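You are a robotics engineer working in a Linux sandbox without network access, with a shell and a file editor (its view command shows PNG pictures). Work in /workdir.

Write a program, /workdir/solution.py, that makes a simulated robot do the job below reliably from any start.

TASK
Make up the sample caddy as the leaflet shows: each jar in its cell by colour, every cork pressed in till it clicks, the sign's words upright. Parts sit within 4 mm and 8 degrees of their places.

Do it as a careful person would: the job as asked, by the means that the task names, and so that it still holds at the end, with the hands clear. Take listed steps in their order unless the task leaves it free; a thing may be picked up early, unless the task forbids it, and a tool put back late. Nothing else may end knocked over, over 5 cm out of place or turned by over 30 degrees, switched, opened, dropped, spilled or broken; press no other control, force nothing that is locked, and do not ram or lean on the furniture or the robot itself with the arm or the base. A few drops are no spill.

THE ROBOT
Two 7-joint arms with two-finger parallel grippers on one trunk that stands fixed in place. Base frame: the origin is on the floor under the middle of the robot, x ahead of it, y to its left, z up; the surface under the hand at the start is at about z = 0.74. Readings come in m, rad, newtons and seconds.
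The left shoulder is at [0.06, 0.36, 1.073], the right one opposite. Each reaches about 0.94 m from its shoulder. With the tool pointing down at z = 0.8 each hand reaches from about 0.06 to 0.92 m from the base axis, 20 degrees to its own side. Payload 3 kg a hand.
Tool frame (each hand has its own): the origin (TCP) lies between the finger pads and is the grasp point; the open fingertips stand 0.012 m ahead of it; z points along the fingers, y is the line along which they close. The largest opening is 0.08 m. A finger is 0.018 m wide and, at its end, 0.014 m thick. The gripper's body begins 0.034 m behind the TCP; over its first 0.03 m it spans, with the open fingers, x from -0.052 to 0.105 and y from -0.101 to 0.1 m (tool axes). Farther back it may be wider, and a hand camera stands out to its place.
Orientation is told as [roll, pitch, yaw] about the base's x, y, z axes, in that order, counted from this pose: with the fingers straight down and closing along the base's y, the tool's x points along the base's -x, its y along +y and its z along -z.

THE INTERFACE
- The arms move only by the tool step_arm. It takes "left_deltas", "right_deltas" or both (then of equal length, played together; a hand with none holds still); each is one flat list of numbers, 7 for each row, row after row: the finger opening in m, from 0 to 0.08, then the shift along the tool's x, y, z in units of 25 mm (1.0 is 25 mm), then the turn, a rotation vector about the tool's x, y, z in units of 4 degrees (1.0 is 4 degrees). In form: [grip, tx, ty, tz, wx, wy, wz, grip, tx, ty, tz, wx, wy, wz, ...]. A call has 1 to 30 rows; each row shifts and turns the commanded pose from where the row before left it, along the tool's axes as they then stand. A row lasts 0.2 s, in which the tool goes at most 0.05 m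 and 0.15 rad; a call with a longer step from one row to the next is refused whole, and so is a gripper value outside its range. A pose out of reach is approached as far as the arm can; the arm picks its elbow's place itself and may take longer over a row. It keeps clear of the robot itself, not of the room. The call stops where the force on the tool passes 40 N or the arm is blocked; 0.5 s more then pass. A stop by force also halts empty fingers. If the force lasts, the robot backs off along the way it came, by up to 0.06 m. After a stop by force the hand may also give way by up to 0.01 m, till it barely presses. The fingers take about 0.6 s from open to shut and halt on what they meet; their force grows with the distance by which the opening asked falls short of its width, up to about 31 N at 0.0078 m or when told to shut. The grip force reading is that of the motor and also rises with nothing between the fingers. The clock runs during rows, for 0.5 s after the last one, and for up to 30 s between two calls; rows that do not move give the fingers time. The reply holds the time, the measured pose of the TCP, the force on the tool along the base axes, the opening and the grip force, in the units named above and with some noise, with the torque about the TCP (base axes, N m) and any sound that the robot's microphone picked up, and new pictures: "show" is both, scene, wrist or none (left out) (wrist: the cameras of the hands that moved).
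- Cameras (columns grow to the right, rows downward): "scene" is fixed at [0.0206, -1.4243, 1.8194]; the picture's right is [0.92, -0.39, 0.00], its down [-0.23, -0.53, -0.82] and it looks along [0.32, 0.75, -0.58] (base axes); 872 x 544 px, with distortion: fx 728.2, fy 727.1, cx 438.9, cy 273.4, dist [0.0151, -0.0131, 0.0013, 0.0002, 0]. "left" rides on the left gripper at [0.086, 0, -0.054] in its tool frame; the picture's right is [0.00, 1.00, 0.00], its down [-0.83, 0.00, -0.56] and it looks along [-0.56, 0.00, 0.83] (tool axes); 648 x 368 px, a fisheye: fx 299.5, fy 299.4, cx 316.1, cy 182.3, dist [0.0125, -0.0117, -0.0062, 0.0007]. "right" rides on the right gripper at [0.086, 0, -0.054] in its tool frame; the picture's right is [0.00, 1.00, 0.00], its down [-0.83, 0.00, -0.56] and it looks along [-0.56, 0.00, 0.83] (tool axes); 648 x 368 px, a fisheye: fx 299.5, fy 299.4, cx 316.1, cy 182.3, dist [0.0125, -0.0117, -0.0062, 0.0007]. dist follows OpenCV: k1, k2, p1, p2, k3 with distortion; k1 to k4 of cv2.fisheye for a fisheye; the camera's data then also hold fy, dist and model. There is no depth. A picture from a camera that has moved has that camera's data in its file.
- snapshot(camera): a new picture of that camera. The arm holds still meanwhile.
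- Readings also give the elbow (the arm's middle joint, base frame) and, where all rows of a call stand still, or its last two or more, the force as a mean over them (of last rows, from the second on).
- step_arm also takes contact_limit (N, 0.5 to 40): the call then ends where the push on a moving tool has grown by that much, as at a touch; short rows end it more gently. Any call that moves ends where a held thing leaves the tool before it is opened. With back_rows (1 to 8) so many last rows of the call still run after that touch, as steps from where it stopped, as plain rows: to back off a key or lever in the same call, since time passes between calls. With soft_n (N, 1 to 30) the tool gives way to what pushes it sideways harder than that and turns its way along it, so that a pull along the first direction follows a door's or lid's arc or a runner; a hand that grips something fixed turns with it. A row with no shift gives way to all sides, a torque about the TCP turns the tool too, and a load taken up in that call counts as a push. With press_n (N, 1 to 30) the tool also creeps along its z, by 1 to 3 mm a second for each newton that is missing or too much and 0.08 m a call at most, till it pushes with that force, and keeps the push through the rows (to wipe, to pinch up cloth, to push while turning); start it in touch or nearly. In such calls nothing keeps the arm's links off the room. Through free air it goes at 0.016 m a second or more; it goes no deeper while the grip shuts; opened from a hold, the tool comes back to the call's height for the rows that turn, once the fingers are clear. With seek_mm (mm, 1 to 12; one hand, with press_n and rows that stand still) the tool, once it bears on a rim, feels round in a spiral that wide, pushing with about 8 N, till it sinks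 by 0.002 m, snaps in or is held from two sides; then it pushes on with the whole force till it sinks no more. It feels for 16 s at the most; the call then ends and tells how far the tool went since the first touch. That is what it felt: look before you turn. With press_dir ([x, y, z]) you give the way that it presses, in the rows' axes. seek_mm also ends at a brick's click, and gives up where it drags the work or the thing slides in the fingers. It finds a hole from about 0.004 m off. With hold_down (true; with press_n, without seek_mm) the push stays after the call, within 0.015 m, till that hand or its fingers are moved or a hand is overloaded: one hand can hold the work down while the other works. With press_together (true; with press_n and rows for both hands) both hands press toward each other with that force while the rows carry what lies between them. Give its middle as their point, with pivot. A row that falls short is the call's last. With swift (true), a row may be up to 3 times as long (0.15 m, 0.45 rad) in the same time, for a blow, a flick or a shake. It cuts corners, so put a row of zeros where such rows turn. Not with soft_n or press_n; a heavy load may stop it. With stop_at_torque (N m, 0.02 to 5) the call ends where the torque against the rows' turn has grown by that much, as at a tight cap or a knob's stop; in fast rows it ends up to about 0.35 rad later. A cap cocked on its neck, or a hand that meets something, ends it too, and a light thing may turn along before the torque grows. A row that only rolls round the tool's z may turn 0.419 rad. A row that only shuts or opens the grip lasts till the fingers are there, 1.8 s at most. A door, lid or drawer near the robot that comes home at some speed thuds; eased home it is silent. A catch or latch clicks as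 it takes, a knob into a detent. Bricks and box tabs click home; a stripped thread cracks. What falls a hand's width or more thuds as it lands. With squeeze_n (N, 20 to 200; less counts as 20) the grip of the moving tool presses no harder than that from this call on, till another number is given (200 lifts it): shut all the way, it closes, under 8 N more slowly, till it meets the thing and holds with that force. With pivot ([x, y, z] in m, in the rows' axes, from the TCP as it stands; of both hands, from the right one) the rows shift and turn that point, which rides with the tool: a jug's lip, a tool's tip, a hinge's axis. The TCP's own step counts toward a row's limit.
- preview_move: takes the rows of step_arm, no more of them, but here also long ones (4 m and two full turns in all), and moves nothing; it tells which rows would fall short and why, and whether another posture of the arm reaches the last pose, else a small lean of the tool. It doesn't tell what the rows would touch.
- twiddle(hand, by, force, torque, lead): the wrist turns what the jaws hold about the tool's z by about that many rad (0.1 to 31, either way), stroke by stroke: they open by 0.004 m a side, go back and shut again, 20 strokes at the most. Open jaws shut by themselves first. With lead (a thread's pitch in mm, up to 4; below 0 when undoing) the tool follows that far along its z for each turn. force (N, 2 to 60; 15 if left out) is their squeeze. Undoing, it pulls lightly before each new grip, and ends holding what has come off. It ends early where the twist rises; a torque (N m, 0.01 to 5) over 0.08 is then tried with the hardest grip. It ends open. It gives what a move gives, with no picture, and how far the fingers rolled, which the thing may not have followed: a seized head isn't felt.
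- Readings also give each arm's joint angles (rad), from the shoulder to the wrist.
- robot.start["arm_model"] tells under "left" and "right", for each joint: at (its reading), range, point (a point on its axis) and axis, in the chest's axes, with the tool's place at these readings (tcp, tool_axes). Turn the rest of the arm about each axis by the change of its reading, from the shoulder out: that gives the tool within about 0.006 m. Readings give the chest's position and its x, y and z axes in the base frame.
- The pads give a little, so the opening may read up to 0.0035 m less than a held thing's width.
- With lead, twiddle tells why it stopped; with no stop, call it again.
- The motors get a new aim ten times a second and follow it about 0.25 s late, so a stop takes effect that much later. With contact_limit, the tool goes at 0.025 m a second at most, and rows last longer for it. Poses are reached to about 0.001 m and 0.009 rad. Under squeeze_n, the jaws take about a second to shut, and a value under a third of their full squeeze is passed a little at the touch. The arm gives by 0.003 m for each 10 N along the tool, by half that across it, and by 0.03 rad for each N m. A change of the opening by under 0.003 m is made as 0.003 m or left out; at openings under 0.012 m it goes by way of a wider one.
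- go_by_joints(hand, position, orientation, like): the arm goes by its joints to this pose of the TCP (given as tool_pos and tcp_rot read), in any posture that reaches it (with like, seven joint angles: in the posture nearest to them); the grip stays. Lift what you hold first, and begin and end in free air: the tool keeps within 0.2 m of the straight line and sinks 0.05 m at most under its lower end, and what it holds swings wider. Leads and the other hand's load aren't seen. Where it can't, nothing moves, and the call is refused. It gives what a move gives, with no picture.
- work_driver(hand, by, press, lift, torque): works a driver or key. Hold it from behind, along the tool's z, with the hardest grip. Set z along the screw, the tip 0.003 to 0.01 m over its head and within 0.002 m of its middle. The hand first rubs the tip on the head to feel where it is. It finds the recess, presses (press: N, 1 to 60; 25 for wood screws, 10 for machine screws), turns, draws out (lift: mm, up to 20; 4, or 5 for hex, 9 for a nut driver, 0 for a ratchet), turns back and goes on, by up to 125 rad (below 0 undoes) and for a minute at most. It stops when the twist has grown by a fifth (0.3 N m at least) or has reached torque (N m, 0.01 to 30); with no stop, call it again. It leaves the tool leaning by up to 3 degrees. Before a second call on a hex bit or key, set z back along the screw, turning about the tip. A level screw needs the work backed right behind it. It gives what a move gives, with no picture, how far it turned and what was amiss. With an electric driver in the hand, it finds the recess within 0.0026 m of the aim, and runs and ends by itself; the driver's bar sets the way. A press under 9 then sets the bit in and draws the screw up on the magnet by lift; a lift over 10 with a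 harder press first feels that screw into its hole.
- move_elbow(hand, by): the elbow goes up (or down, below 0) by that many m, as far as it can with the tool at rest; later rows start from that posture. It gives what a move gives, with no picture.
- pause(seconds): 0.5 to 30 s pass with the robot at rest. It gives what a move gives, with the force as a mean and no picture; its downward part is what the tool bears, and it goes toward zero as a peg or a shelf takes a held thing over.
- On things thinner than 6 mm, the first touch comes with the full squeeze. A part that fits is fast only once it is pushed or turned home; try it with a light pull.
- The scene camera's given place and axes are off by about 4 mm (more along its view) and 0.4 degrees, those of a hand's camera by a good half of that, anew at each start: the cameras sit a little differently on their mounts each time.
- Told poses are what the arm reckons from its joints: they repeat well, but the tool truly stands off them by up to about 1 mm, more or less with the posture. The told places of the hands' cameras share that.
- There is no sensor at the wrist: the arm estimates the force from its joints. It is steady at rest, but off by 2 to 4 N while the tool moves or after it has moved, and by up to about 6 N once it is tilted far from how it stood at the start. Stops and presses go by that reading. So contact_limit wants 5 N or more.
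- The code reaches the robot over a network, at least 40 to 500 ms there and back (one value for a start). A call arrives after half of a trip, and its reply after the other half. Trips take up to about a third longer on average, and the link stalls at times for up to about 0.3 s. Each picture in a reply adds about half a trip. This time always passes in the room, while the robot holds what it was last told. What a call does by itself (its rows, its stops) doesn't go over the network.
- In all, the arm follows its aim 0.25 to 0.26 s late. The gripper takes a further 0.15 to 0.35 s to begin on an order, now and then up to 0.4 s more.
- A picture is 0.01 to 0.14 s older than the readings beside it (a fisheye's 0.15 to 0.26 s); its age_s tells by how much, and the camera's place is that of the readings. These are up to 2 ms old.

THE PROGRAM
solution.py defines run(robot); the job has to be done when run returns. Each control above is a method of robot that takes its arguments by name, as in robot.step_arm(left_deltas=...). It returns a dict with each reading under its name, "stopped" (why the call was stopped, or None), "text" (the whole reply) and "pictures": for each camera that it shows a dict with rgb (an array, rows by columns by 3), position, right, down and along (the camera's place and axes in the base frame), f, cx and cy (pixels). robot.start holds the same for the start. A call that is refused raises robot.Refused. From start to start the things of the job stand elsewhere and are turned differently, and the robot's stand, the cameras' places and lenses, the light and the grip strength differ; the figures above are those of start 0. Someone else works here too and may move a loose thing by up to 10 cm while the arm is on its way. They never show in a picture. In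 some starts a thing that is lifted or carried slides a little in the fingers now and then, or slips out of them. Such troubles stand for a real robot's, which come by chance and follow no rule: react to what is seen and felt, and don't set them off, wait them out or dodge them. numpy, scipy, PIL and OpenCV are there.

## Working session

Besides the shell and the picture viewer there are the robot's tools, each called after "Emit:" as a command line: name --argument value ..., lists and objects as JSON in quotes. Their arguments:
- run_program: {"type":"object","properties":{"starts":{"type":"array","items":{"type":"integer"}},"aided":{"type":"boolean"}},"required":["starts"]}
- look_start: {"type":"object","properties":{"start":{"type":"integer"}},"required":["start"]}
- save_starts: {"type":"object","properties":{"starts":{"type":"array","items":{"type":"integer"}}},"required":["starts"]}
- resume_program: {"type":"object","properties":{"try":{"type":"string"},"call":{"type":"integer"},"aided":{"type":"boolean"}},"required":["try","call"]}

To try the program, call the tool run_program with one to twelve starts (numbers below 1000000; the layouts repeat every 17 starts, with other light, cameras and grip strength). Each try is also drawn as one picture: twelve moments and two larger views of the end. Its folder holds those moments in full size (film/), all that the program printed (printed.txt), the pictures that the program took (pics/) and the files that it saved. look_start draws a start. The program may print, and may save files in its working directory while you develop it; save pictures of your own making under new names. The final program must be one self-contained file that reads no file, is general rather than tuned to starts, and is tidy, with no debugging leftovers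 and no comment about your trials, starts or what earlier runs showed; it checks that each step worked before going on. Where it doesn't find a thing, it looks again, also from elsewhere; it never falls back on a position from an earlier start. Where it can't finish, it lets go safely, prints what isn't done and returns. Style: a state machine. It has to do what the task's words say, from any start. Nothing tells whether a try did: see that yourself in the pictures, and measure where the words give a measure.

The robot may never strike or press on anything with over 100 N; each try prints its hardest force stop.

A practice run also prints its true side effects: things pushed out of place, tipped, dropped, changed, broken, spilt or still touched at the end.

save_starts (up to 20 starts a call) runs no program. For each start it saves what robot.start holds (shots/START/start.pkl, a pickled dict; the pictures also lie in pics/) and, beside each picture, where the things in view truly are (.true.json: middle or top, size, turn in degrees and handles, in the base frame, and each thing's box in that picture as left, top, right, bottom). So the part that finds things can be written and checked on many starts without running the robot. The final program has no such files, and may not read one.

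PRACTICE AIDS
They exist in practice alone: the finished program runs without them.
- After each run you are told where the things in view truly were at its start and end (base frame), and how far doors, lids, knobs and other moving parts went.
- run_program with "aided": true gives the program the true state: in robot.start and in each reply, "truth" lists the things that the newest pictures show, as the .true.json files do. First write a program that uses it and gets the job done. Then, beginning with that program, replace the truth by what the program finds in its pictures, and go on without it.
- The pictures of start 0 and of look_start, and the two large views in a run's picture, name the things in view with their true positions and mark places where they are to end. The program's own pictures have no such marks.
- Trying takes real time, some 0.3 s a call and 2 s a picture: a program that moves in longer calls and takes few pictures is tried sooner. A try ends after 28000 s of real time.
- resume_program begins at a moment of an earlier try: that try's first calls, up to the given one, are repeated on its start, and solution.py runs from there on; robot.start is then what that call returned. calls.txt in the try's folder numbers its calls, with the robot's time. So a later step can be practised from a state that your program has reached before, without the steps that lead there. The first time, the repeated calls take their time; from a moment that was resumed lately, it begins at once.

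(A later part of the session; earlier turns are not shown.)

```bash
cd /workdir; ls; wc -l src/*.py dev/*.py; cat dev/build.sh
```

```text
__pycache__
dev
mont.py
pics
runs
shots
solution.py
src
start0
v
    98 src/a_geom.py
   143 src/b_shapes.py
    81 src/c_parts.py
   209 src/d_vision.py
   161 src/e_find.py
   187 src/f_arm.py
    62 src/g_plan.py
   512 src/h_job.py
   100 dev/base.py
    23 dev/fake.py
    56 dev/hook.py
    32 dev/lay.py
    88 dev/m1.py
    31 dev/p1.py
    41 dev/p2.py
    42 dev/p3.py
    39 dev/p4.py
    19 dev/p5.py
    32 dev/rec.py
    16 dev/t1.py
     9 dev/t2.py
    28 dev/t3.py
    12 dev/t4.py
    11 dev/t5.py
     7 dev/t6.py
    23 dev/t7.py
    12 dev/t8.py
     3 dev/t9.py
    48 dev/tools.py
    36 dev/vz.py
  2161 total
#!/bin/bash
cd /workdir; cat src/[a-z]_*.py > solution.py
if [ "$1" != final ]; then cat dev/hook.py >> solution.py; fi
if [ -n "$2" ]; then cat $2 >> solution.py; fi
python3 -m py_compile solution.py && wc -l solution.py
```

```bash
cd /workdir; cat src/a_geom.py src/b_shapes.py src/c_parts.py
```

```text
"""Makes up the sample caddy as the leaflet shows it.

The job is a state machine (class Job): survey the table, bring the caddy within reach
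of both arms, then put in the dividers, the jars, the corks, the spoon and the sign.
Things are found by laying their known edges over the pictures of the hand cameras.
Poses are 4 x 4 matrices in the base frame; lengths are in m, angles in degrees unless
they belong to a rotation vector or a joint.
"""
import collections
import copy
import enum
import functools
import itertools
import math

import cv2
import numpy as np
from scipy.spatial.transform import Rotation

cv2.setNumThreads(1)


# ------------------------------------------------------------------ poses

X, Y, Z = np.eye(3)


def unit(vectors):
    vectors = np.asarray(vectors, float)
    return vectors / (np.linalg.norm(vectors, axis=-1, keepdims=True) + 1e-12)


def rotation(vector):
    return cv2.Rodrigues(np.asarray(vector, float))[0]


def rotation_vector(matrix):
    return Rotation.from_matrix(matrix).as_rotvec()


def frame(position=(0, 0, 0), axes=np.eye(3)):
    pose = np.eye(4)
    pose[:3, :3], pose[:3, 3] = axes, position
    return pose


def shift(x, y, z):
    return frame((x, y, z))


def turn(axis, degrees):
    return frame(axes=rotation(np.asarray(axis) * math.radians(degrees)))


def inverse(pose):
    return frame(-pose[:3, :3].T @ pose[:3, 3], pose[:3, :3].T)


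def apply(pose, points):
    return np.asarray(points, float) @ pose[:3, :3].T + pose[:3, 3]


def origin(pose):
    return pose[:3, 3]


def moved(pose, offset):
    return frame(origin(pose) + offset, pose[:3, :3])


def placed(pose, position):
    return frame(position, pose[:3, :3])


def heading(vector):
    return math.degrees(math.atan2(vector[1], vector[0]))


def angle(a, b):
    return math.degrees(math.acos(np.clip(unit(a) @ unit(b), -1, 1)))


def wrapped(degrees):
    return (degrees + 180) % 360 - 180


def grid(reach, step):
    """Offsets that fill a box of the given half sizes."""
    lines = [np.arange(-round(r / step), round(r / step) + 1) * step for r in reach]
    return np.stack(np.meshgrid(*lines, indexing="ij"), -1).reshape(-1, 3)


def tool_pose(position, yaw=0.0, lean=0.0, toward=0.0):
    """The fingers point down, turned by yaw, their tips then swung toward a heading."""
    swing = turn(Z, toward) @ turn(Y, -lean) @ turn(Z, -toward)
    return placed(swing @ turn(Z, yaw) @ turn(Y, 180), position)


# ------------------------------------------------------------------ shapes

def box(xs, ys, zs):
    return np.array([sorted(xs), sorted(ys), sorted(zs)], float).T


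def path(*corners):
    return list(zip(corners, corners[1:]))


def rectangle(xs, ys, z):
    (x0, x1), (y0, y1) = xs, ys
    return path((x0, y0, z), (x1, y0, z), (x1, y1, z), (x0, y1, z), (x0, y0, z))


def box_edges(solid):
    """The top rim and the upright edges of a box that stands on something."""
    xs, ys, (bottom, top) = solid.T
    return rectangle(xs, ys, top) + [((x, y, bottom), (x, y, top)) for x in xs for y in ys]


def circle(x, y, z, radius):
    return path(*[(x + radius * math.cos(a), y + radius * math.sin(a), z)
                  for a in np.linspace(0, 2 * math.pi, 17)])


def along_lines(lines, step):
    """Points spread over straight lines, and the direction of the line at each."""
    points, directions = [np.zeros((0, 3))], [np.zeros((0, 3))]
    for start, end in np.array(lines, float).reshape(-1, 2, 3):
        count = max(1, round(np.linalg.norm(end - start) / step))
        points.append(start + np.outer(np.arange(1, count + 1) / (count + 1), end - start))
        directions.append(np.tile(unit(end - start), (count, 1)))
    return np.vstack(points), np.vstack(directions)


class Blocks:
    """A shape made of boxes, with the straight edges that show in a picture."""

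    def __init__(self, boxes, lines=(), step=0.005):
        self.boxes = np.array(boxes)
        self.points, self.directions = along_lines(lines, step)
        low, high = self.boxes[:, 0].min(0), self.boxes[:, 1].max(0)
        self.centre, self.radius = (low + high) / 2, np.linalg.norm(high - low) / 2

    def skin(self):
        wires = sum((box_edges(b) + rectangle(*b.T[:2], b[0, 2]) for b in self.boxes), [])
        return np.vstack([along_lines(wires, 0.012)[0], [start for start, _ in wires]])

    def outline(self, eye):
        shown = ~self.hides(self.points, eye, -0.0002)
        return self.points[shown], self.directions[shown]

    def hides(self, points, eye, margin):
        rays = (eye - points)[:, None] + 1e-12
        low = (self.boxes[:, 0] - margin - points[:, None]) / rays
        high = (self.boxes[:, 1] + margin - points[:, None]) / rays
        enter, leave = np.minimum(low, high).max(2), np.maximum(low, high).min(2)
        return ((enter < leave) & (leave > 0) & (leave < 1)).any(1)

    def distance(self, points):
        out = np.maximum(self.boxes[:, 0] - points[:, None], points[:, None] - self.boxes[:, 1])
        return (np.linalg.norm(np.maximum(out, 0), axis=2) + np.minimum(out.max(2), 0)).min(1)


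class Plate(Blocks):
    """A thin plate that stands on its long edge, along x; only its silhouette is trusted."""

    def __init__(self, length, height):
        self.length, self.height = length, height
        super().__init__([box((-length / 2, length / 2), (-0.0015, 0.0015), (0, height))])
        self.centre = np.array([0, 0, height / 2])
        rim = path(*[(x * length / 2, 0, z * height)
                     for x, z in ((-1, 0), (1, 0), (1, 1), (-1, 1), (-1, 0))])
        self.points, self.directions = along_lines(rim, 0.003)
        self.normals = np.cross(Y, self.directions)

    def outline(self, eye):
        side = 0.0015 * Y * np.sign(eye[1])
        facing = ((eye - self.points) * self.normals).sum(1, keepdims=True) > 0
        points = self.points + np.where(facing, -side, side)
        if abs(eye[1]) > 0.01:
            return points, self.directions
        facing = facing[:, 0]
        return (np.vstack([self.points[facing] + 0.0015 * Y, self.points[facing] - 0.0015 * Y]),
                np.vstack([self.directions[facing]] * 2))


class Lathe:
    """A round shape about z, given by its profile and the rings (radius, height) that show."""

    def __init__(self, profile, rings, step=0.003):
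        self.radii, self.heights = np.array(profile, float).T
        self.height, self.width = self.heights[-1], 2 * self.radii.max()
        self.centre = np.array([0, 0, self.height / 2])
        self.radius = math.hypot(self.height, self.width) / 2
        flank, slope = along_lines(path(*[(r, 0, z) for r, z in profile]), step)
        steep = slope[:, 2] > 0.6
        self.flank, self.slope = flank[steep], slope[steep]
        spots = np.array([(r, z, a) for r, z in rings
                          for a in np.arange(0, 2 * math.pi - 1e-6, 2 * math.pi / round(5 * r / step))])
        r, z, a = spots.T
        self.points = np.c_[r * np.cos(a), r * np.sin(a), z]
        self.directions = np.c_[-np.sin(a), np.cos(a), 0 * a]
        self.skin = np.array([start for r, z in profile for start, _ in circle(0, 0, z, r)])

    def outline(self, eye):
        (r, _, z), (dr, _, dz) = self.flank.T, self.slope.T
        cosine = (r + dr / dz * (eye[2] - z)) / (math.hypot(eye[0], eye[1]) + 1e-9)
        r, z, dr, dz, cosine = (np.tile(v[abs(cosine) < 0.9], 2) for v in (r, z, dr, dz, cosine))
        a = math.atan2(eye[1], eye[0]) + np.arccos(cosine) * np.repeat([1, -1], len(r) // 2)
        points = np.vstack([self.points, np.c_[r * np.cos(a), r * np.sin(a), z]])
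        directions = np.vstack([self.directions, np.c_[dr * np.cos(a), dr * np.sin(a), dz]])
        shown = ~self.hides(points, eye, -0.0003)
        return points[shown], directions[shown]

    def hides(self, points, eye, margin):
        rays = unit(eye - points)
        nearest = ((self.centre - points) * rays).sum(1, keepdims=True)
        steps = np.maximum(nearest - self.radius, 0) + self.radius * np.linspace(0.04, 2, 20)
        probes = points[:, None] + steps[..., None] * rays[:, None]
        return (self.distance(probes) < margin).any(1)

    def distance(self, points):
        z = points[..., 2]
        out = np.hypot(points[..., 0], points[..., 1]) - np.interp(z, self.heights, self.radii)
        beyond = np.maximum(-z, z - self.height)
        return np.where((out > 0) & (beyond > 0), np.hypot(out, beyond), np.maximum(out, beyond))


def gap(body, others):
    """The least distance between a (shape, pose) pair and other such pairs, 0.05 m at most."""
    shape, pose = body
    least = 0.05
    for other, other_pose in others:
        relative = inverse(pose) @ other_pose
        if shape.distance(apply(relative, other.centre)[None])[0] < other.radius + least:
            least = min(least, shape.distance(apply(relative, other.skin)).min(),
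                        other.distance(apply(inverse(relative), shape.skin)).min())
    return least


# ------------------------------------------------------------------ the things of the job

TABLE = 0.740
BOARD = 0.748

# The caddy's frame lies on the table under its middle: x toward the spoon, y toward the sign.
CADDY_FLOOR, CADDY_TOP = 0.014, 0.044
CAVITY_X, CAVITY_Y = (-0.088, 0.056), (-0.055, 0.040)
CAVITY_MIDDLE = (-0.016, -0.0075)
CELL_PITCH = 0.049
SLOT_MIDDLE = (-0.016, 0.056)
SPOON_HOLE = (0.080, -0.0075)

# The leaflet's view from above: (column from the spoon's end, row from the sign's side).
CELLS = {"red": (0, 0), "yellow": (1, 0), "green": (2, 0),
         "blue": (0, 1), "orange": (1, 1), "purple": (2, 1)}

# Middle and half width of the hue in degrees, then the ranges of saturation and value.
COLOURS = {
    "red": (1, 12, (0.50, 1), (0.12, 1)),
    "orange": (23, 8, (0.68, 1), (0.25, 1)),
    "yellow": (49, 10, (0.62, 1), (0.20, 1)),
    "green": (118, 22, (0.39, 1), (0.10, 1)),
    "blue": (222, 18, (0.35, 1), (0.12, 1)),
    "purple": (277, 28, (0.22, 1), (0.10, 1)),
    "tan": (34, 12, (0.20, 0.66), (0.25, 1)),
    "wood": (29, 14, (0.28, 0.8), (0.10, 1)),
    "table": (135, 55, (0.10, 0.45), (0.08, 1)),
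    "white": (0, 180, (0, 0.2), (0.3, 1)),
    "dark": (0, 180, (0, 0.35), (0, 0.22)),
}


def caddy_shape():
    xs, ys, up = (-0.098, 0.098), (-0.065, 0.065), (0, CADDY_TOP)
    walls = [box(xs, ys, (0, CADDY_FLOOR))]
    walls += [box(xs, pair, up) for pair in zip(ys, CAVITY_Y)]
    walls += [box(pair, ys, up) for pair in zip(xs, CAVITY_X)]
    (x, y), half = SLOT_MIDDLE, np.array([-1, 1])
    lines = rectangle(xs, ys, CADDY_TOP) + rectangle(CAVITY_X, CAVITY_Y, CADDY_TOP)
    lines += rectangle(x + 0.0655 * half, y + 0.0019 * half, CADDY_TOP)
    lines += rectangle(CAVITY_X, CAVITY_Y, CADDY_FLOOR) + circle(*SPOON_HOLE, CADDY_TOP, 0.0055)
    return Blocks(walls, lines)


def rack_shape():
    """The rack's frame lies on its board under the sign, with the axes of the plates."""
    rails = [box((-0.083, 0.083), (y - 0.009, y + 0.009), (0, height))
             for y, height in ((0, 0.025), (-0.045, 0.012), (-0.09, 0.012), (-0.135, 0.012))]
    solids = rails + [box((0.133, 0.167), (-0.067, -0.033), (0, 0.025))]
    board = box((-0.10, 0.20), (-0.30, 0.02), (TABLE - BOARD, 0))
    return Blocks(solids + [board], sum(map(box_edges, solids + [board]), []), 0.008)


@functools.lru_cache(maxsize=None)
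def hand_shape(opening_mm):
    """The fingers, the gripper's body, its camera and the wrist, in the tool frame."""
    solids = [box((-0.034, 0.034), (-0.103, 0.103), (-0.11, -0.034)),
              box((0.034, 0.105), (-0.02, 0.02), (-0.08, -0.036)),
              box((-0.052, 0.052), (-0.052, 0.052), (-0.26, -0.07))]
    for side in (-1, 1):
        for across, zs in (((0, 0.0145), (-0.007, 0.012)), ((0.004, 0.023), (-0.014, -0.003)),
                           ((0.010, 0.036), (-0.034, -0.011))):
            solids.append(box((-0.009, 0.009), side * (np.add(across, opening_mm / 2000)), zs))
    return Blocks(solids)


CADDY = caddy_shape()
RACK = rack_shape()
JAR_BOARD = Blocks([RACK.boxes[-1]], box_edges(RACK.boxes[-1]), 0.008)
LONG_DIVIDER = Plate(0.151, 0.040)
SHORT_DIVIDER = Plate(0.102, 0.040)
SIGN = Plate(0.130, 0.115)
JAR = Lathe([(0.0195, 0), (0.021, 0.002), (0.021, 0.0405), (0.0154, 0.0465), (0.0154, 0.060)],
            [(0.0205, 0.0005), (0.0154, 0.060), (0.012, 0.060)])
CORK = Lathe([(0.0112, 0), (0.012, 0.009), (0.016, 0.0091), (0.016, 0.0215), (0.0147, 0.023)],
             [(0.0112, 0), (0.0158, 0.0091), (0.0155, 0.0225)], 0.0025)
SPOON = Lathe([(0.002, 0), (0.005, 0.004), (0.005, 0.075), (0.012, 0.085), (0.012, 0.099), (0.003, 0.109)],
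              [(0.003, 0.001)])
```

```bash
cd /workdir; cat src/d_vision.py src/e_find.py
```

```text
# ------------------------------------------------------------------ seeing

def sample(image, pixels, method=cv2.INTER_LINEAR):
    """An image's values at pixels given as an array of rows by columns by two."""
    return cv2.remap(image, np.ascontiguousarray(pixels, np.float32), None, method)


class View:
    """One picture of a hand camera. `blockers` are the (shape, pose) pairs of the hands and their loads."""

    def __init__(self, picture, mount, blockers):
        self.rgb = np.asarray(picture["rgb"])
        axes = Rotation.from_matrix(np.array([picture[k] for k in ("right", "down", "along")]).T)
        self.told = frame(picture["position"], axes.as_matrix())
        self.camera = self.told @ mount
        self.focal = np.array([picture["f"], picture["fy"]])
        self.middle = np.array([picture["cx"], picture["cy"]])
        self.distortion = picture["dist"]
        self.blockers = blockers

    @property
    def eye(self):
        return origin(self.camera)

    def project(self, points):
        local = (points - self.eye) @ self.camera[:3, :3]
        out = np.hypot(local[..., 0], local[..., 1]) + 1e-12
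        off_axis = np.minimum(np.arctan2(out, local[..., 2]), 1.3)
        bent = off_axis * np.polyval([*self.distortion[::-1], 1], off_axis ** 2)
        return local[..., :2] * (bent / out)[..., None] * self.focal + self.middle

    def linearised(self, points):
        """The pixels of points, and how they move with a shift (point, base axis, pixel axis)."""
        pixels = self.project(points[:, None] + np.vstack([np.zeros(3), 1e-4 * np.eye(3)]))
        return pixels[:, 0], (pixels[:, 1:] - pixels[:, :1]) / 1e-4

    def shows(self, points, others=(), own=None):
        """Which points lie in the lens's circle with no hand or other thing before them."""
        half = np.array(self.rgb.shape[1::-1]) / 2
        off = self.project(points) - half
        shown = (abs(off) < half - 4).all(1) & (np.linalg.norm(off, axis=1) < 0.93 * half[0])
        for things, margin in ((self.blockers, 0.003), (others, 0.0)):
            for shape, pose in things:
                if shown.any() and (shape is not own or not margin):
                    back = inverse(pose)
                    shown[shown] = ~shape.hides(apply(back, points[shown]), apply(back, self.eye), margin)
        return shown

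    def edges_of(self, shape, pose, others=()):
        """The shape's visible edge points, with pixels, pixel shifts and normals in the picture."""
        points, directions = shape.outline(apply(inverse(pose), self.eye))
        points, directions = apply(pose, points), directions @ pose[:3, :3].T
        shown = self.shows(points, others, shape)
        pixels, shifts = self.linearised(points[shown])
        along = unit(np.einsum("pa,pab->pb", directions[shown], shifts))
        return points[shown], pixels, shifts, np.c_[-along[:, 1], along[:, 0]]

    def smooth(self):
        return cv2.GaussianBlur(self.rgb.astype(np.float32), (0, 0), 0.7)

    def edge_field(self):
        """Cosine and sine of twice the gradient's direction, fading where the picture is flat."""
        light = np.log(self.smooth + 25)
        dx, dy = (cv2.Sobel(light, -1, *order, scale=1 / 8) for order in ((1, 0), (0, 1)))
        tensor = np.dstack([(dx * dx).sum(2), (dy * dy).sum(2), (dx * dy).sum(2)])
        xx, yy, xy = cv2.split(cv2.GaussianBlur(tensor, (0, 0), 0.7))
        return np.dstack([xx - yy, 2 * xy]) / (xx + yy + 0.035 ** 2)[..., None]

    def has_colour(self, points, colour):
        middle, width, saturation, value = COLOURS[colour]
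        found = sample(self.smooth, self.project(points)) / 255
        h, s, v = cv2.split(cv2.cvtColor(found, cv2.COLOR_RGB2HSV))
        return ((abs(wrapped(h - middle)) <= width) & (s >= saturation[0]) & (s <= saturation[1])
                & (v >= value[0]) & (v <= value[1]))

    def edge_strength(self, points):
        strength = cv2.GaussianBlur(np.linalg.norm(self.edge_field, axis=2), (0, 0), 2)
        return sample(strength, self.project(points))

    def nearest_edges(self, pixels, normals, reach):
        """How far along its normal the picture's edge lies from each pixel, and its contrast."""
        steps = np.arange(-reach - 1.5, reach + 1.6, 0.25)
        profile = sample(self.smooth, pixels[:, None] + normals[:, None] * steps[:, None], cv2.INTER_CUBIC)
        contrast = np.linalg.norm(profile[:, 6:] - profile[:, :-6], axis=2)
        before, here, after = contrast[:, :-2], contrast[:, 1:-1], contrast[:, 2:]
        steps = steps[4:-4]
        merit = np.sqrt(here) * np.exp(-0.5 * (steps / reach) ** 2) * (here >= before) * (here > after)
        pick = np.arange(len(pixels)), merit.argmax(1)
        bend = np.minimum(before[pick] - 2 * here[pick] + after[pick], -1e-6)
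        return steps[pick[1]] + 0.125 * (before[pick] - after[pick]) / bend, here[pick] * (merit[pick] > 0)


def match(shape, pose, views, offsets=np.zeros((1, 3)), others=()):
    """How well the pictures show the shape's edges, from 0 to 1, for each offset of the pose."""
    total, count = np.zeros(len(offsets)), 0
    for view in views:
        _, pixels, shifts, normals = view.edges_of(shape, pose, others)
        if len(pixels):
            spots = pixels + (offsets @ shifts.transpose(1, 0, 2).reshape(3, -1)).reshape(len(offsets), -1, 2)
            wanted = np.c_[normals[:, 0] ** 2 - normals[:, 1] ** 2, 2 * normals.prod(1)]
            total += sample(view.edge_field, spots).reshape(len(offsets), -1) @ wanted.ravel()
            count += len(pixels)
    return total / (count + 10)


def search(shape, poses, views, offsets, others=()):
    """The best (match, pose) among the poses, each tried at all the offsets."""
    best = -1.0, poses[0]
    for pose in poses:
        scores = match(shape, pose, views, offsets, others)
        if scores.max() > best[0]:
            best = scores.max(), moved(pose, offsets[scores.argmax()])
    return best


def edge_equations(shape, pose, view, others, reach):
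    """Points, pixel misses and the misses' gradients, weighted against stray edges."""
    points, pixels, shifts, normals = view.edges_of(shape, pose, others)
    if not len(points):
        return points, np.zeros(0), points
    miss, contrast = view.nearest_edges(pixels, normals, reach)
    weight = np.clip(contrast / 25 - 0.15, 0, 1) / np.sqrt(1 + (miss / (0.3 * reach)) ** 2) / reach
    return points, miss * weight, np.einsum("pab,pb->pa", shifts, normals) * weight[:, None]


def twisted(pose, about, twist):
    """The pose after a shift and a turn that are given in the frame `about`."""
    return about @ frame(twist[:3], rotation(twist[3:])) @ inverse(about) @ pose


def twist_rows(points, gradients, about):
    axes = about[:3, :3]
    return np.hstack([gradients @ axes, np.cross(points - origin(about), gradients) @ axes])


def fit(shape, pose, views, freedom, axes=np.eye(3), others=(), reaches=(4, 3, 2, 2, 1.5, 1.5)):
    """Lays the shape's edges on those of the pictures.

    `freedom` tells how far the shape may shift along and turn about `axes`.
    """
    spread = np.r_[freedom[:3], np.radians(freedom[3:])]
    start, gone = pose, np.zeros(6)
    about = frame(apply(pose, shape.centre), axes)
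    for reach in reaches:
        points, misses, gradients = (np.concatenate(part) for part in zip(
            *(edge_equations(shape, pose, view, others, reach) for view in views)))
        rows = twist_rows(points, gradients, about) * spread
        gone += np.linalg.solve(rows.T @ rows + np.eye(6), rows.T @ misses - gone)
        pose = twisted(start, about, gone * spread)
    return pose


def fit_mount(shape, pose, views):
    """How a camera sits off its told place, from its pictures of one shape that lies flat."""
    spread = np.r_[0.004, 0.004, 0, 0, 0, 0.05, [0.003] * 3, [0.005] * 3]
    start, about, gone = pose, frame(origin(pose)), np.zeros(12)
    mount = np.eye(4)
    for reach in (8, 6, 4, 3, 2, 2, 1.5, 1.5, 1.5):
        rows, misses = [], []
        for view in views:
            view.camera = view.told @ mount
            points, miss, gradients = edge_equations(shape, pose, view, (), reach)
            rows.append(np.hstack([twist_rows(points, gradients, about),
                                   -twist_rows(points, gradients, view.camera)]) * spread)
            misses.append(miss)
        rows = np.vstack(rows)
        gone += np.linalg.solve(rows.T @ rows + np.eye(12), rows.T @ np.concatenate(misses) - gone)
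        pose = twisted(start, about, (gone * spread)[:6])
        mount = twisted(np.eye(4), np.eye(4), (gone * spread)[6:])
    return mount, pose


def ground_map(views, measure, height, area):
    """Spots 5 mm apart over an area (x0, x1, y0, y1), and a measure's mean over the pictures."""
    xs, ys = np.arange(*area[:2], 0.005), np.arange(*area[2:], 0.005)
    spots = np.stack(np.meshgrid(xs, ys, [height], indexing="ij"), -1)[:, :, 0]
    votes, weights = np.zeros(spots.shape[:2]), np.zeros(spots.shape[:2])
    for view in views:
        steepness = unit(view.eye - spots)[..., 2]
        weight = steepness ** 4 * (steepness > 0.55)
        weight[weight > 0] *= view.shows(spots[weight > 0])
        votes += weight * measure(view, spots)
        weights += weight
    return spots, votes / (weights + 0.01)


def colour_map(views, colour, height, area):
    return ground_map(views, lambda view, spots: view.has_colour(spots, colour), height, area)


def peaks(spots, share, size, count, least):
    """The spots about which a patch of that size is richest, the best first."""
    share = cv2.GaussianBlur(share, (0, 0), size / 0.015)
    found = []
    while len(found) < count and share.max() > least:
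        found.append(spots.reshape(-1, 3)[share.argmax()])
        share[np.linalg.norm(spots - found[-1], axis=2) < size] = 0
    return found


def best_views(views, point, count=3):
    """The pictures that show a point from nearest by."""
    around = point + grid((0.02, 0.02, 0), 0.02)
    merit = [view.shows(around).mean() / np.linalg.norm(view.eye - point) ** 2 for view in views]
    return [views[i] for i in np.argsort(merit)[::-1][:count] if merit[i] > 0.3 * max(merit)]


# ------------------------------------------------------------------ finding things

FLAT = np.array([0.004, 0.004, 0, 0, 0, 3])
JAR_TILTS, CORK_TILTS = (0, 20, 90), (0, 20, 62, 92, 180)
TUMBLED = np.array([0.004, 0.004, 0.003, 8, 8, 8])


def best(findings):
    """The best of some (match, pose) pairs."""
    return max(findings, key=lambda each: each[0], default=(0.0, None))


def turned(shape, pose, axis, degrees):
    middle = frame(apply(pose, shape.centre))
    return middle @ turn(axis, degrees) @ inverse(middle) @ pose


def centred(shape, pose, spot):
    """The pose, shifted level so that the shape's middle comes over the spot."""
    return moved(pose, (spot - apply(pose, shape.centre)) * (1, 1, 0))


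def settle(shape, pose, views, reach, turns=(0,), others=(), freedom=FLAT):
    """Looks for a shape that rests near a pose; gives (match, pose)."""
    poses = [turned(shape, pose, Z, degrees) for degrees in turns]
    offsets = grid((reach, reach, 0), np.clip(reach / 8, 0.001, 0.003))
    pose = fit(shape, search(shape, poses, views, offsets, others)[1], views, freedom, others=others)
    return match(shape, pose, views, others=others)[0], pose


def find_caddy(views, area):
    """The caddy is looked for about dark patches amid wood, which could be its floor."""
    spots, dark = colour_map(views, "dark", TABLE + CADDY_FLOOR, area)
    wood = cv2.GaussianBlur(colour_map(views, "wood", TABLE + CADDY_TOP, area)[1], (0, 0), 8)
    bare = colour_map(views, "table", TABLE + CADDY_FLOOR, area)[1]
    found = (0.0, None)
    for spot in peaks(spots, dark * wood * (1 - 0.7 * bare), 0.06, 6, 0.005):
        near = best_views(views, spot)
        poses = [shift(*spot[:2], TABLE) @ turn(Z, yaw) @ shift(*np.negative(CAVITY_MIDDLE), 0)
                 for yaw in range(0, 360, 5)]
        rough = search(CADDY, poses, near, grid((0.036, 0.036, 0), 0.003))[1]
        found = best([found, settle(CADDY, rough, near, 0.004, (-2, 0, 2))])
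        if found[0] > 0.6:
            break
    return found


def find_boards(views, area):
    """The rack and the jars' board, each as (match, pose), from the large tan patches."""
    boards = []
    for spot in peaks(*colour_map(views, "tan", BOARD, area), 0.25, 2, 0.3):
        near = best_views(views, spot)
        facing = centred(JAR_BOARD, shift(*spot) @ turn(Z, -90), spot)
        score, pose = settle(JAR_BOARD, facing, near, 0.054, range(-30, 31, 3))
        boards.append((settle(RACK, pose, near, 0.006, (-1, 0, 1)), (score, pose)))
    boards.sort(key=lambda each: each[1][0] - each[0][0])
    return best(rack for rack, _ in boards[:1]), best(board for _, board in boards[1:])


def find_table(views):
    """The part of the table that the job is on, as (x0, x1, y0, y1)."""
    spots, bare = colour_map(views, "table", TABLE, (0.30, 0.80, -0.75, 0.85))
    right, left = spots[0, bare.mean(0) > 0.3, 1][[0, -1]]
    return 0.30, 1.08, right, left


def find_room(views, area, behind):
    """What the hands must keep off: the table, what stands at its ends, and the leaflet.

    The leaflet is the white band that leans back on its easel beyond x = behind.
    """
    right, left = area[2:]
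    room = [(Blocks([box((0.2, 1.3), (right, left), (0.6, TABLE)),
                     box((0.2, 1.3), (left, left + 0.2), (0.6, 1.5)),
                     box((0.2, 1.3), (right - 0.5, right), (0.6, 0.86))]), np.eye(4))]
    spots, white = colour_map(views, "white", TABLE + 0.015, (behind, behind + 0.06, right + 0.1, left - 0.1))
    band = (white > 0.5).sum(0) >= 2
    if band.sum() > 20:
        end = spots[0, band, 1].max()
        foot = np.median(spots[(white > 0.5).argmax(0)[band], 0, 0])
        sheet = Blocks([box((0, 0.02), (end - 0.43, end), (0, 0.42))])
        room.append((sheet, shift(foot, 0, TABLE) @ turn(Y, 28)))
    return room


def resting_poses(shape, tilts):
    """The ways in which a round thing may rest on the table."""
    poses = []
    for tilt in tilts:
        for yaw in range(0, 360, 360 if tilt % 180 == 0 else 45 if tilt < 45 else 20):
            pose = turn(Z, yaw) @ turn(Y, tilt)
            poses.append(moved(pose, Z * (TABLE - apply(pose, shape.skin)[:, 2].min())))
    return poses


def find_round(shape, tilts, spot, views, reach, others=()):
    """Looks for a jar or a cork about a spot, on the table or on a board, however it rests."""
    offsets = grid((reach, reach, 0), 0.002)
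    offsets = np.vstack([offsets + Z * lift for lift in (0, 0.004, 0.008)])
    found = []
    for tilt in tilts:
        poses = [centred(shape, pose, spot) for pose in resting_poses(shape, [tilt])]
        pose = fit(shape, search(shape, poses, views, offsets, others)[1], views, TUMBLED, others=others)
        found.append((match(shape, pose, views, others=others)[0], pose))
    return found


def find_jar(colour, views, area, others=()):
    """A jar is looked for about the patches of its colour."""
    found = (0.0, None)
    for spot in peaks(*colour_map(views, colour, TABLE + 0.035, area), 0.05, 6, 0.12):
        near = best_views(views, spot)
        score, pose = best(find_round(JAR, JAR_TILTS, spot, near, 0.016, others))
        if colour_share(JAR, pose, near, colour) > 0.3:
            found = best([found, (score, pose)])
        if found[0] > 0.55:
            break
    return found


def colour_share(shape, pose, views, colour):
    """How much of a round thing's core has the colour in the pictures."""
    core = apply(pose, shape.centre + grid([shape.width / 4] * 3, shape.width / 8))
    seen = np.concatenate([view.has_colour(core[None], colour)[0, view.shows(core)] for view in views])
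    return seen.sum() / (len(seen) + 1)


def find_corks(views, area, others=()):
    """Corks are looked for wherever the pictures are tan and not plain; the best come first."""
    height = TABLE + 0.017
    spots, tan = colour_map(views, "tan", height, area)
    busy = ground_map(views, View.edge_strength, height, area)[1]
    likely = (cv2.blur(tan, (3, 3)) > 0.5) & (cv2.blur(busy, (7, 7)) > 0.12)
    for shape, pose in others:
        likely[likely] = shape.distance(apply(inverse(pose), spots[likely] + 0.002 * Z)) > 0.008
    offsets = np.vstack([grid((0.02, 0.02, 0), 0.0025) + Z * lift for lift in (0, 0.008)])
    poses = resting_poses(CORK, [0]) + resting_poses(CORK, [90])[::2]
    rough = []
    for row, column in np.unique(np.argwhere(likely) // 8, axis=0):
        spot = spots[0, 0] + np.array([8 * row + 3.5, 8 * column + 3.5, 0]) * 0.005
        near = best_views(views, spot)
        rough.append(search(CORK, [centred(CORK, pose, spot) for pose in poses], near, offsets, others))
    corks = []
    for score, pose in distinct(rough)[:12]:
        spot = apply(pose, CORK.centre)
        near = best_views(views, spot)
        score, pose = best(find_round(CORK, CORK_TILTS, spot, near, 0.008, others))
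        if colour_share(CORK, pose, near, "tan") > 0.5:
            corks.append((score, pose))
    return distinct(corks)


def distinct(corks):
    """Of (match, pose) pairs that overlap only the best is kept."""
    kept = []
    for score, pose in sorted(corks, key=lambda each: -each[0]):
        if all(np.linalg.norm(apply(pose, CORK.centre) - apply(other, CORK.centre)) > 0.028 for _, other in kept):
            kept.append((score, pose))
    return kept
```

```bash
cd /workdir; cat src/f_arm.py src/g_plan.py
```

```text
# ------------------------------------------------------------------ the robot

class Trouble(Exception):
    """A step did not work out."""


class Thing:
    def __init__(self, name, shape, pose=None):
        self.name, self.shape, self.pose = name, shape, pose
        self.done = False

    @property
    def body(self):
        return self.shape, self.pose

    @property
    def centre(self):
        return apply(self.pose, self.shape.centre)


class Rig:
    """Both arms, and the robot's latest reply."""

    def __init__(self, robot):
        self.robot, self.reply = robot, robot.start
        self.left, self.right = Arm(self, "left"), Arm(self, "right")
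        self.arms = (self.left, self.right)

    def other(self, arm):
        return self.left if arm is self.right else self.right

    def play(self, ways, look=False, **options):
        """Takes arms through their lists of poses, a row for each; gives the new views, if any."""
        count = max(map(len, ways.values())) + look
        ways = {arm: way + [(way or [arm.aim])[-1]] * (count - len(way)) for arm, way in ways.items()}
        for first in range(0, count, 30):
            parts = {arm: way[first:first + 30] for arm, way in ways.items()}
            rows = {f"{arm.side}_deltas": arm.rows(part) for arm, part in parts.items()}
            if look and first + 30 >= count:
                options["show"] = "wrist"
            self.reply = self.robot.step_arm(**rows, **options)
            for arm, part in parts.items():
                arm.follow(part)
            if self.reply["stopped"]:
                break
        return [self.view(arm, self.reply) for arm in ways if "show" in options]

    def view(self, arm, reply=None):
        picture = (reply or self.robot.snapshot(camera=arm.side))["pictures"][arm.side]
        plates = [each.load.body for each in self.arms if each.load and isinstance(each.load.shape, Plate)]
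        return View(picture, arm.mount, [each.hand for each in self.arms] + plates)

    def travel(self, routes, look=False):
        """Moves arms through free air, each by way of its own list of poses."""
        views = self.play({arm: arm.way(route) for arm, route in routes.items()}, look)
        if self.reply["stopped"]:
            raise Trouble(self.reply["stopped"])
        for arm in routes:
            miss = origin(arm.pose) - origin(arm.aim)
            if np.linalg.norm(miss) > 0.012:
                raise Trouble(f"the {arm.side} hand fell short of its aim")
        return views


class Arm:
    """One arm: its readings, the pose it was last told (`aim`), and what it holds."""

    def __init__(self, rig, side):
        self.rig, self.side = rig, side
        self.outward = 1 if side == "left" else -1
        self.shoulder = np.add(rig.reply["chest position"], rig.reply["arm_model"][side]["point"][0])
        self.aim, self.opening = self.pose, 0.08
        self.mount = np.eye(4)
        self.load, self.hold = None, None
        self.first_view = View(rig.reply["pictures"][side], self.mount, [])
        self.camera_in_tool = inverse(self.pose) @ self.first_view.told

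    @property
    def pose(self):
        axes = Rotation.from_euler("xyz", self.rig.reply[f"{self.side}_tcp_rot"]).as_matrix()
        return frame(self.rig.reply[f"{self.side}_tool_pos"], axes) @ turn(Y, 180)

    @property
    def width(self):
        return self.rig.reply[f"{self.side}_gripper_width"]

    @property
    def hand(self):
        return hand_shape(round(1000 * self.width)), self.pose

    def bodies(self, pose, opening=None):
        """The hand and its load as they would be with the tool at a pose."""
        hand = hand_shape(round(1000 * (self.width if opening is None else opening))), pose
        return [hand] + ([(self.load.shape, pose @ self.hold)] if self.load else [])

    def imagined_view(self, pose, blockers):
        view = copy.copy(self.first_view)
        view.camera, view.blockers = pose @ self.camera_in_tool, self.bodies(pose) + blockers
        return view

    def attitude(self, pose):
        """The tool's swing from straight down and its yaw (rad), the yaw as the wrist can turn to it."""
        swing = unit(np.cross(-Z, pose[:3, 2])) * math.radians(angle(-Z, pose[:3, 2]))
        yaw = heading(-rotation(swing).T @ pose[:3, 0])
        middle = self.middle_yaw(pose)
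        return np.r_[swing[:2], math.radians(middle + wrapped(yaw - middle))]

    def middle_yaw(self, pose):
        return heading(origin(pose) - 0.2 * pose[:3, 2] - self.shoulder) - 45 * self.outward

    def stretch(self, pose):
        """How far the wrist is from the shoulder; the straight arm spans 0.72 m."""
        along = pose[:3, 2]
        flange = origin(pose) - 0.207 * along - self.shoulder
        return np.linalg.norm(flange - 0.088 * unit(flange - along * (flange @ along)))

    def wrist_turn(self, pose):
        return abs(math.degrees(self.attitude(pose)[2]) - self.middle_yaw(pose))

    def reaches(self, *poses):
        return all(0.26 < self.stretch(pose) < 0.708 and self.wrist_turn(pose) < 148 for pose in poses)

    def way(self, route, step=0.04):
        """A pose for each row, straight from the aim through the poses of the route."""
        poses = []
        for start, end in zip([self.aim] + route, route):
            before, after = (np.r_[origin(pose), self.attitude(pose)] for pose in (start, end))
            change = after - before
            count = math.ceil(max(np.linalg.norm(change[:3]) / step, np.linalg.norm(change[3:]) / 0.125, 0.1))
            for x, y, z, swing_x, swing_y, yaw in np.linspace(before, after, count + 1)[1:]:
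                poses.append(frame((x, y, z), rotation((swing_x, swing_y, 0)) @ rotation(Z * yaw)) @ turn(Y, 180))
        return poses

    def rows(self, way):
        steps = [inverse(before) @ after for before, after in zip([self.aim] + way, way)]
        return [float(value) for step in steps for value in
                (self.opening, *origin(step) / 0.025, *np.degrees(rotation_vector(step[:3, :3])) / 4)]

    def follow(self, way):
        """Brings the aim and the load's pose up to date after a call."""
        text = self.rig.reply["text"]
        if "commanded pose is now the measured" in text:
            self.aim = self.pose
        elif self.rig.reply["stopped"]:
            ends = [self.aim] + way
            spots = [placed(end, origin(start) + share * (origin(end) - origin(start)))
                     for start, end in zip(ends, way) for share in np.linspace(0, 1, 21)]
            self.aim = min(spots, key=lambda spot: np.linalg.norm(origin(spot) - origin(self.pose)))
        else:
            self.aim = way[-1]
        if self.load:
            self.load.pose = self.pose @ self.hold

    def go(self, *route, look=False):
        return self.rig.travel({self: list(route)}, look)

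    def creep(self, target, limit=9):
        """Goes slowly to a pose and tells whether it got there without a touch."""
        self.rig.play({self: self.way([target], 0.01)}, contact_limit=limit)
        return not self.rig.reply["stopped"]

    def jaws(self, opening):
        self.opening = opening
        self.rig.play({self: [self.aim]})

    def take(self, thing, hold):
        self.load, self.hold = thing, hold
        thing.pose = self.pose @ hold

    def press(self, force, **options):
        """Presses straight down and tells whether something clicked."""
        down = [float(v) for v in self.aim[:3, :3].T @ -Z]
        self.rig.play({self: [self.aim] * options.pop("rows", 2)}, press_n=force, press_dir=down, **options)
        return "click" in self.rig.reply["text"]

    def steer(self, target):
        """Moves by the measured miss, which is finer than aiming at the target itself."""
        swing = target[:3, :3] @ self.pose[:3, :3].T
        if np.linalg.norm(rotation_vector(swing)) < 0.004:
            swing = np.eye(3)
        self.go(frame(origin(self.aim) + origin(target) - origin(self.pose), swing @ self.aim[:3, :3]))

    def release(self, opening):
        self.load = None
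        self.jaws(opening)


# ------------------------------------------------------------------ planning

def face_grip(point, flip, tilt=0):
    """A tool pose in a thing's frame that closes along its y; tilt above 0 lifts the camera."""
    return frame(point) @ turn(Z, flip) @ turn(Y, 180 + tilt)


def backed(pose, distance=0.06):
    return pose @ shift(0, 0, -distance)


def looking_at(point, yaw, distance, steep=27):
    """A tool pose whose camera has the point in its free middle, `steep` degrees off the vertical."""
    pose = tool_pose(point, yaw, steep - 27, yaw)
    return pose @ turn(Y, -27) @ shift(0, 0, -distance) @ turn(Y, 27) @ shift(-0.086, 0, 0.054)


def lowest(bodies):
    return min(apply(pose, shape.skin)[:, 2].min() for shape, pose in bodies)


def centred_hold(shape, hold):
    """Where a thing comes to lie once the pads have closed on it from both sides."""
    grip_point = apply(inverse(hold), np.zeros(3))
    if isinstance(shape, Lathe) and shape is not SPOON:
        anchor, now = np.array([0, 0, grip_point[2]]), hold[:3, 2]
        wanted = now * (1, 0, 1)
    else:
        anchor, now = grip_point * (1, 0, 1), hold[:3, 1]
        wanted = Y * np.sign(now[1])
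    about = frame(apply(hold, anchor))
    hold = about @ turn(unit(np.cross(now, wanted)), angle(now, wanted)) @ inverse(about) @ hold
    return moved(hold, -Y * apply(hold, anchor)[1])


def round_grips(shape, pose):
    """Tool poses, in its own frame, that take a jar or a cork across its axis; the plainest first."""
    axis, up = pose[:3, 2], pose[2, :3]
    if angle(axis, Z) < 40:
        return [face_grip((0, 0, shape.height - 0.0015 - 0.00006 * abs(tilt)), spin, tilt)
                for tilt in (0, 10, -10, 20, -20, 30, 40, 50) for spin in range(0, 360, 15)]
    if angle(axis, Z) > 140:
        return [face_grip(shape.centre, spin, 180 + tilt)
                for tilt in (45, 35, 20, 0) for spin in range(0, 360, 15)]
    height = 0.030 if shape is JAR else 0.016
    grips = []
    for slant, roll, flip in itertools.product((45, 35, 25, 10, 0, -15, -30), (0, 15, -15, 30, -30), (0, 180)):
        tilt = (90 - slant) * (1 if flip else -1)
        for depth in (0.002, -0.002):
            grips.append(turn(Z, heading(up) + roll) @ face_grip((0, 0, height), flip, -tilt) @ shift(0, 0, depth))
    return grips


def free_spots(views, area, half_sizes, wanted):
    """Spots of bare table with that much room about them, the nearest to the wanted one first."""
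    spots, bare = colour_map(views, "table", TABLE + 0.008, area)
    window = np.ones([2 * round(size / 0.005) + 1 for size in half_sizes], np.uint8)
    solid = cv2.medianBlur((bare > 0.5).astype(np.uint8), 3)
    free = spots[cv2.erode(solid, window, borderValue=0) > 0] * (1, 1, 0) + TABLE * Z
    return free[np.argsort(np.linalg.norm(free[:, :2] - wanted, axis=1))]
```

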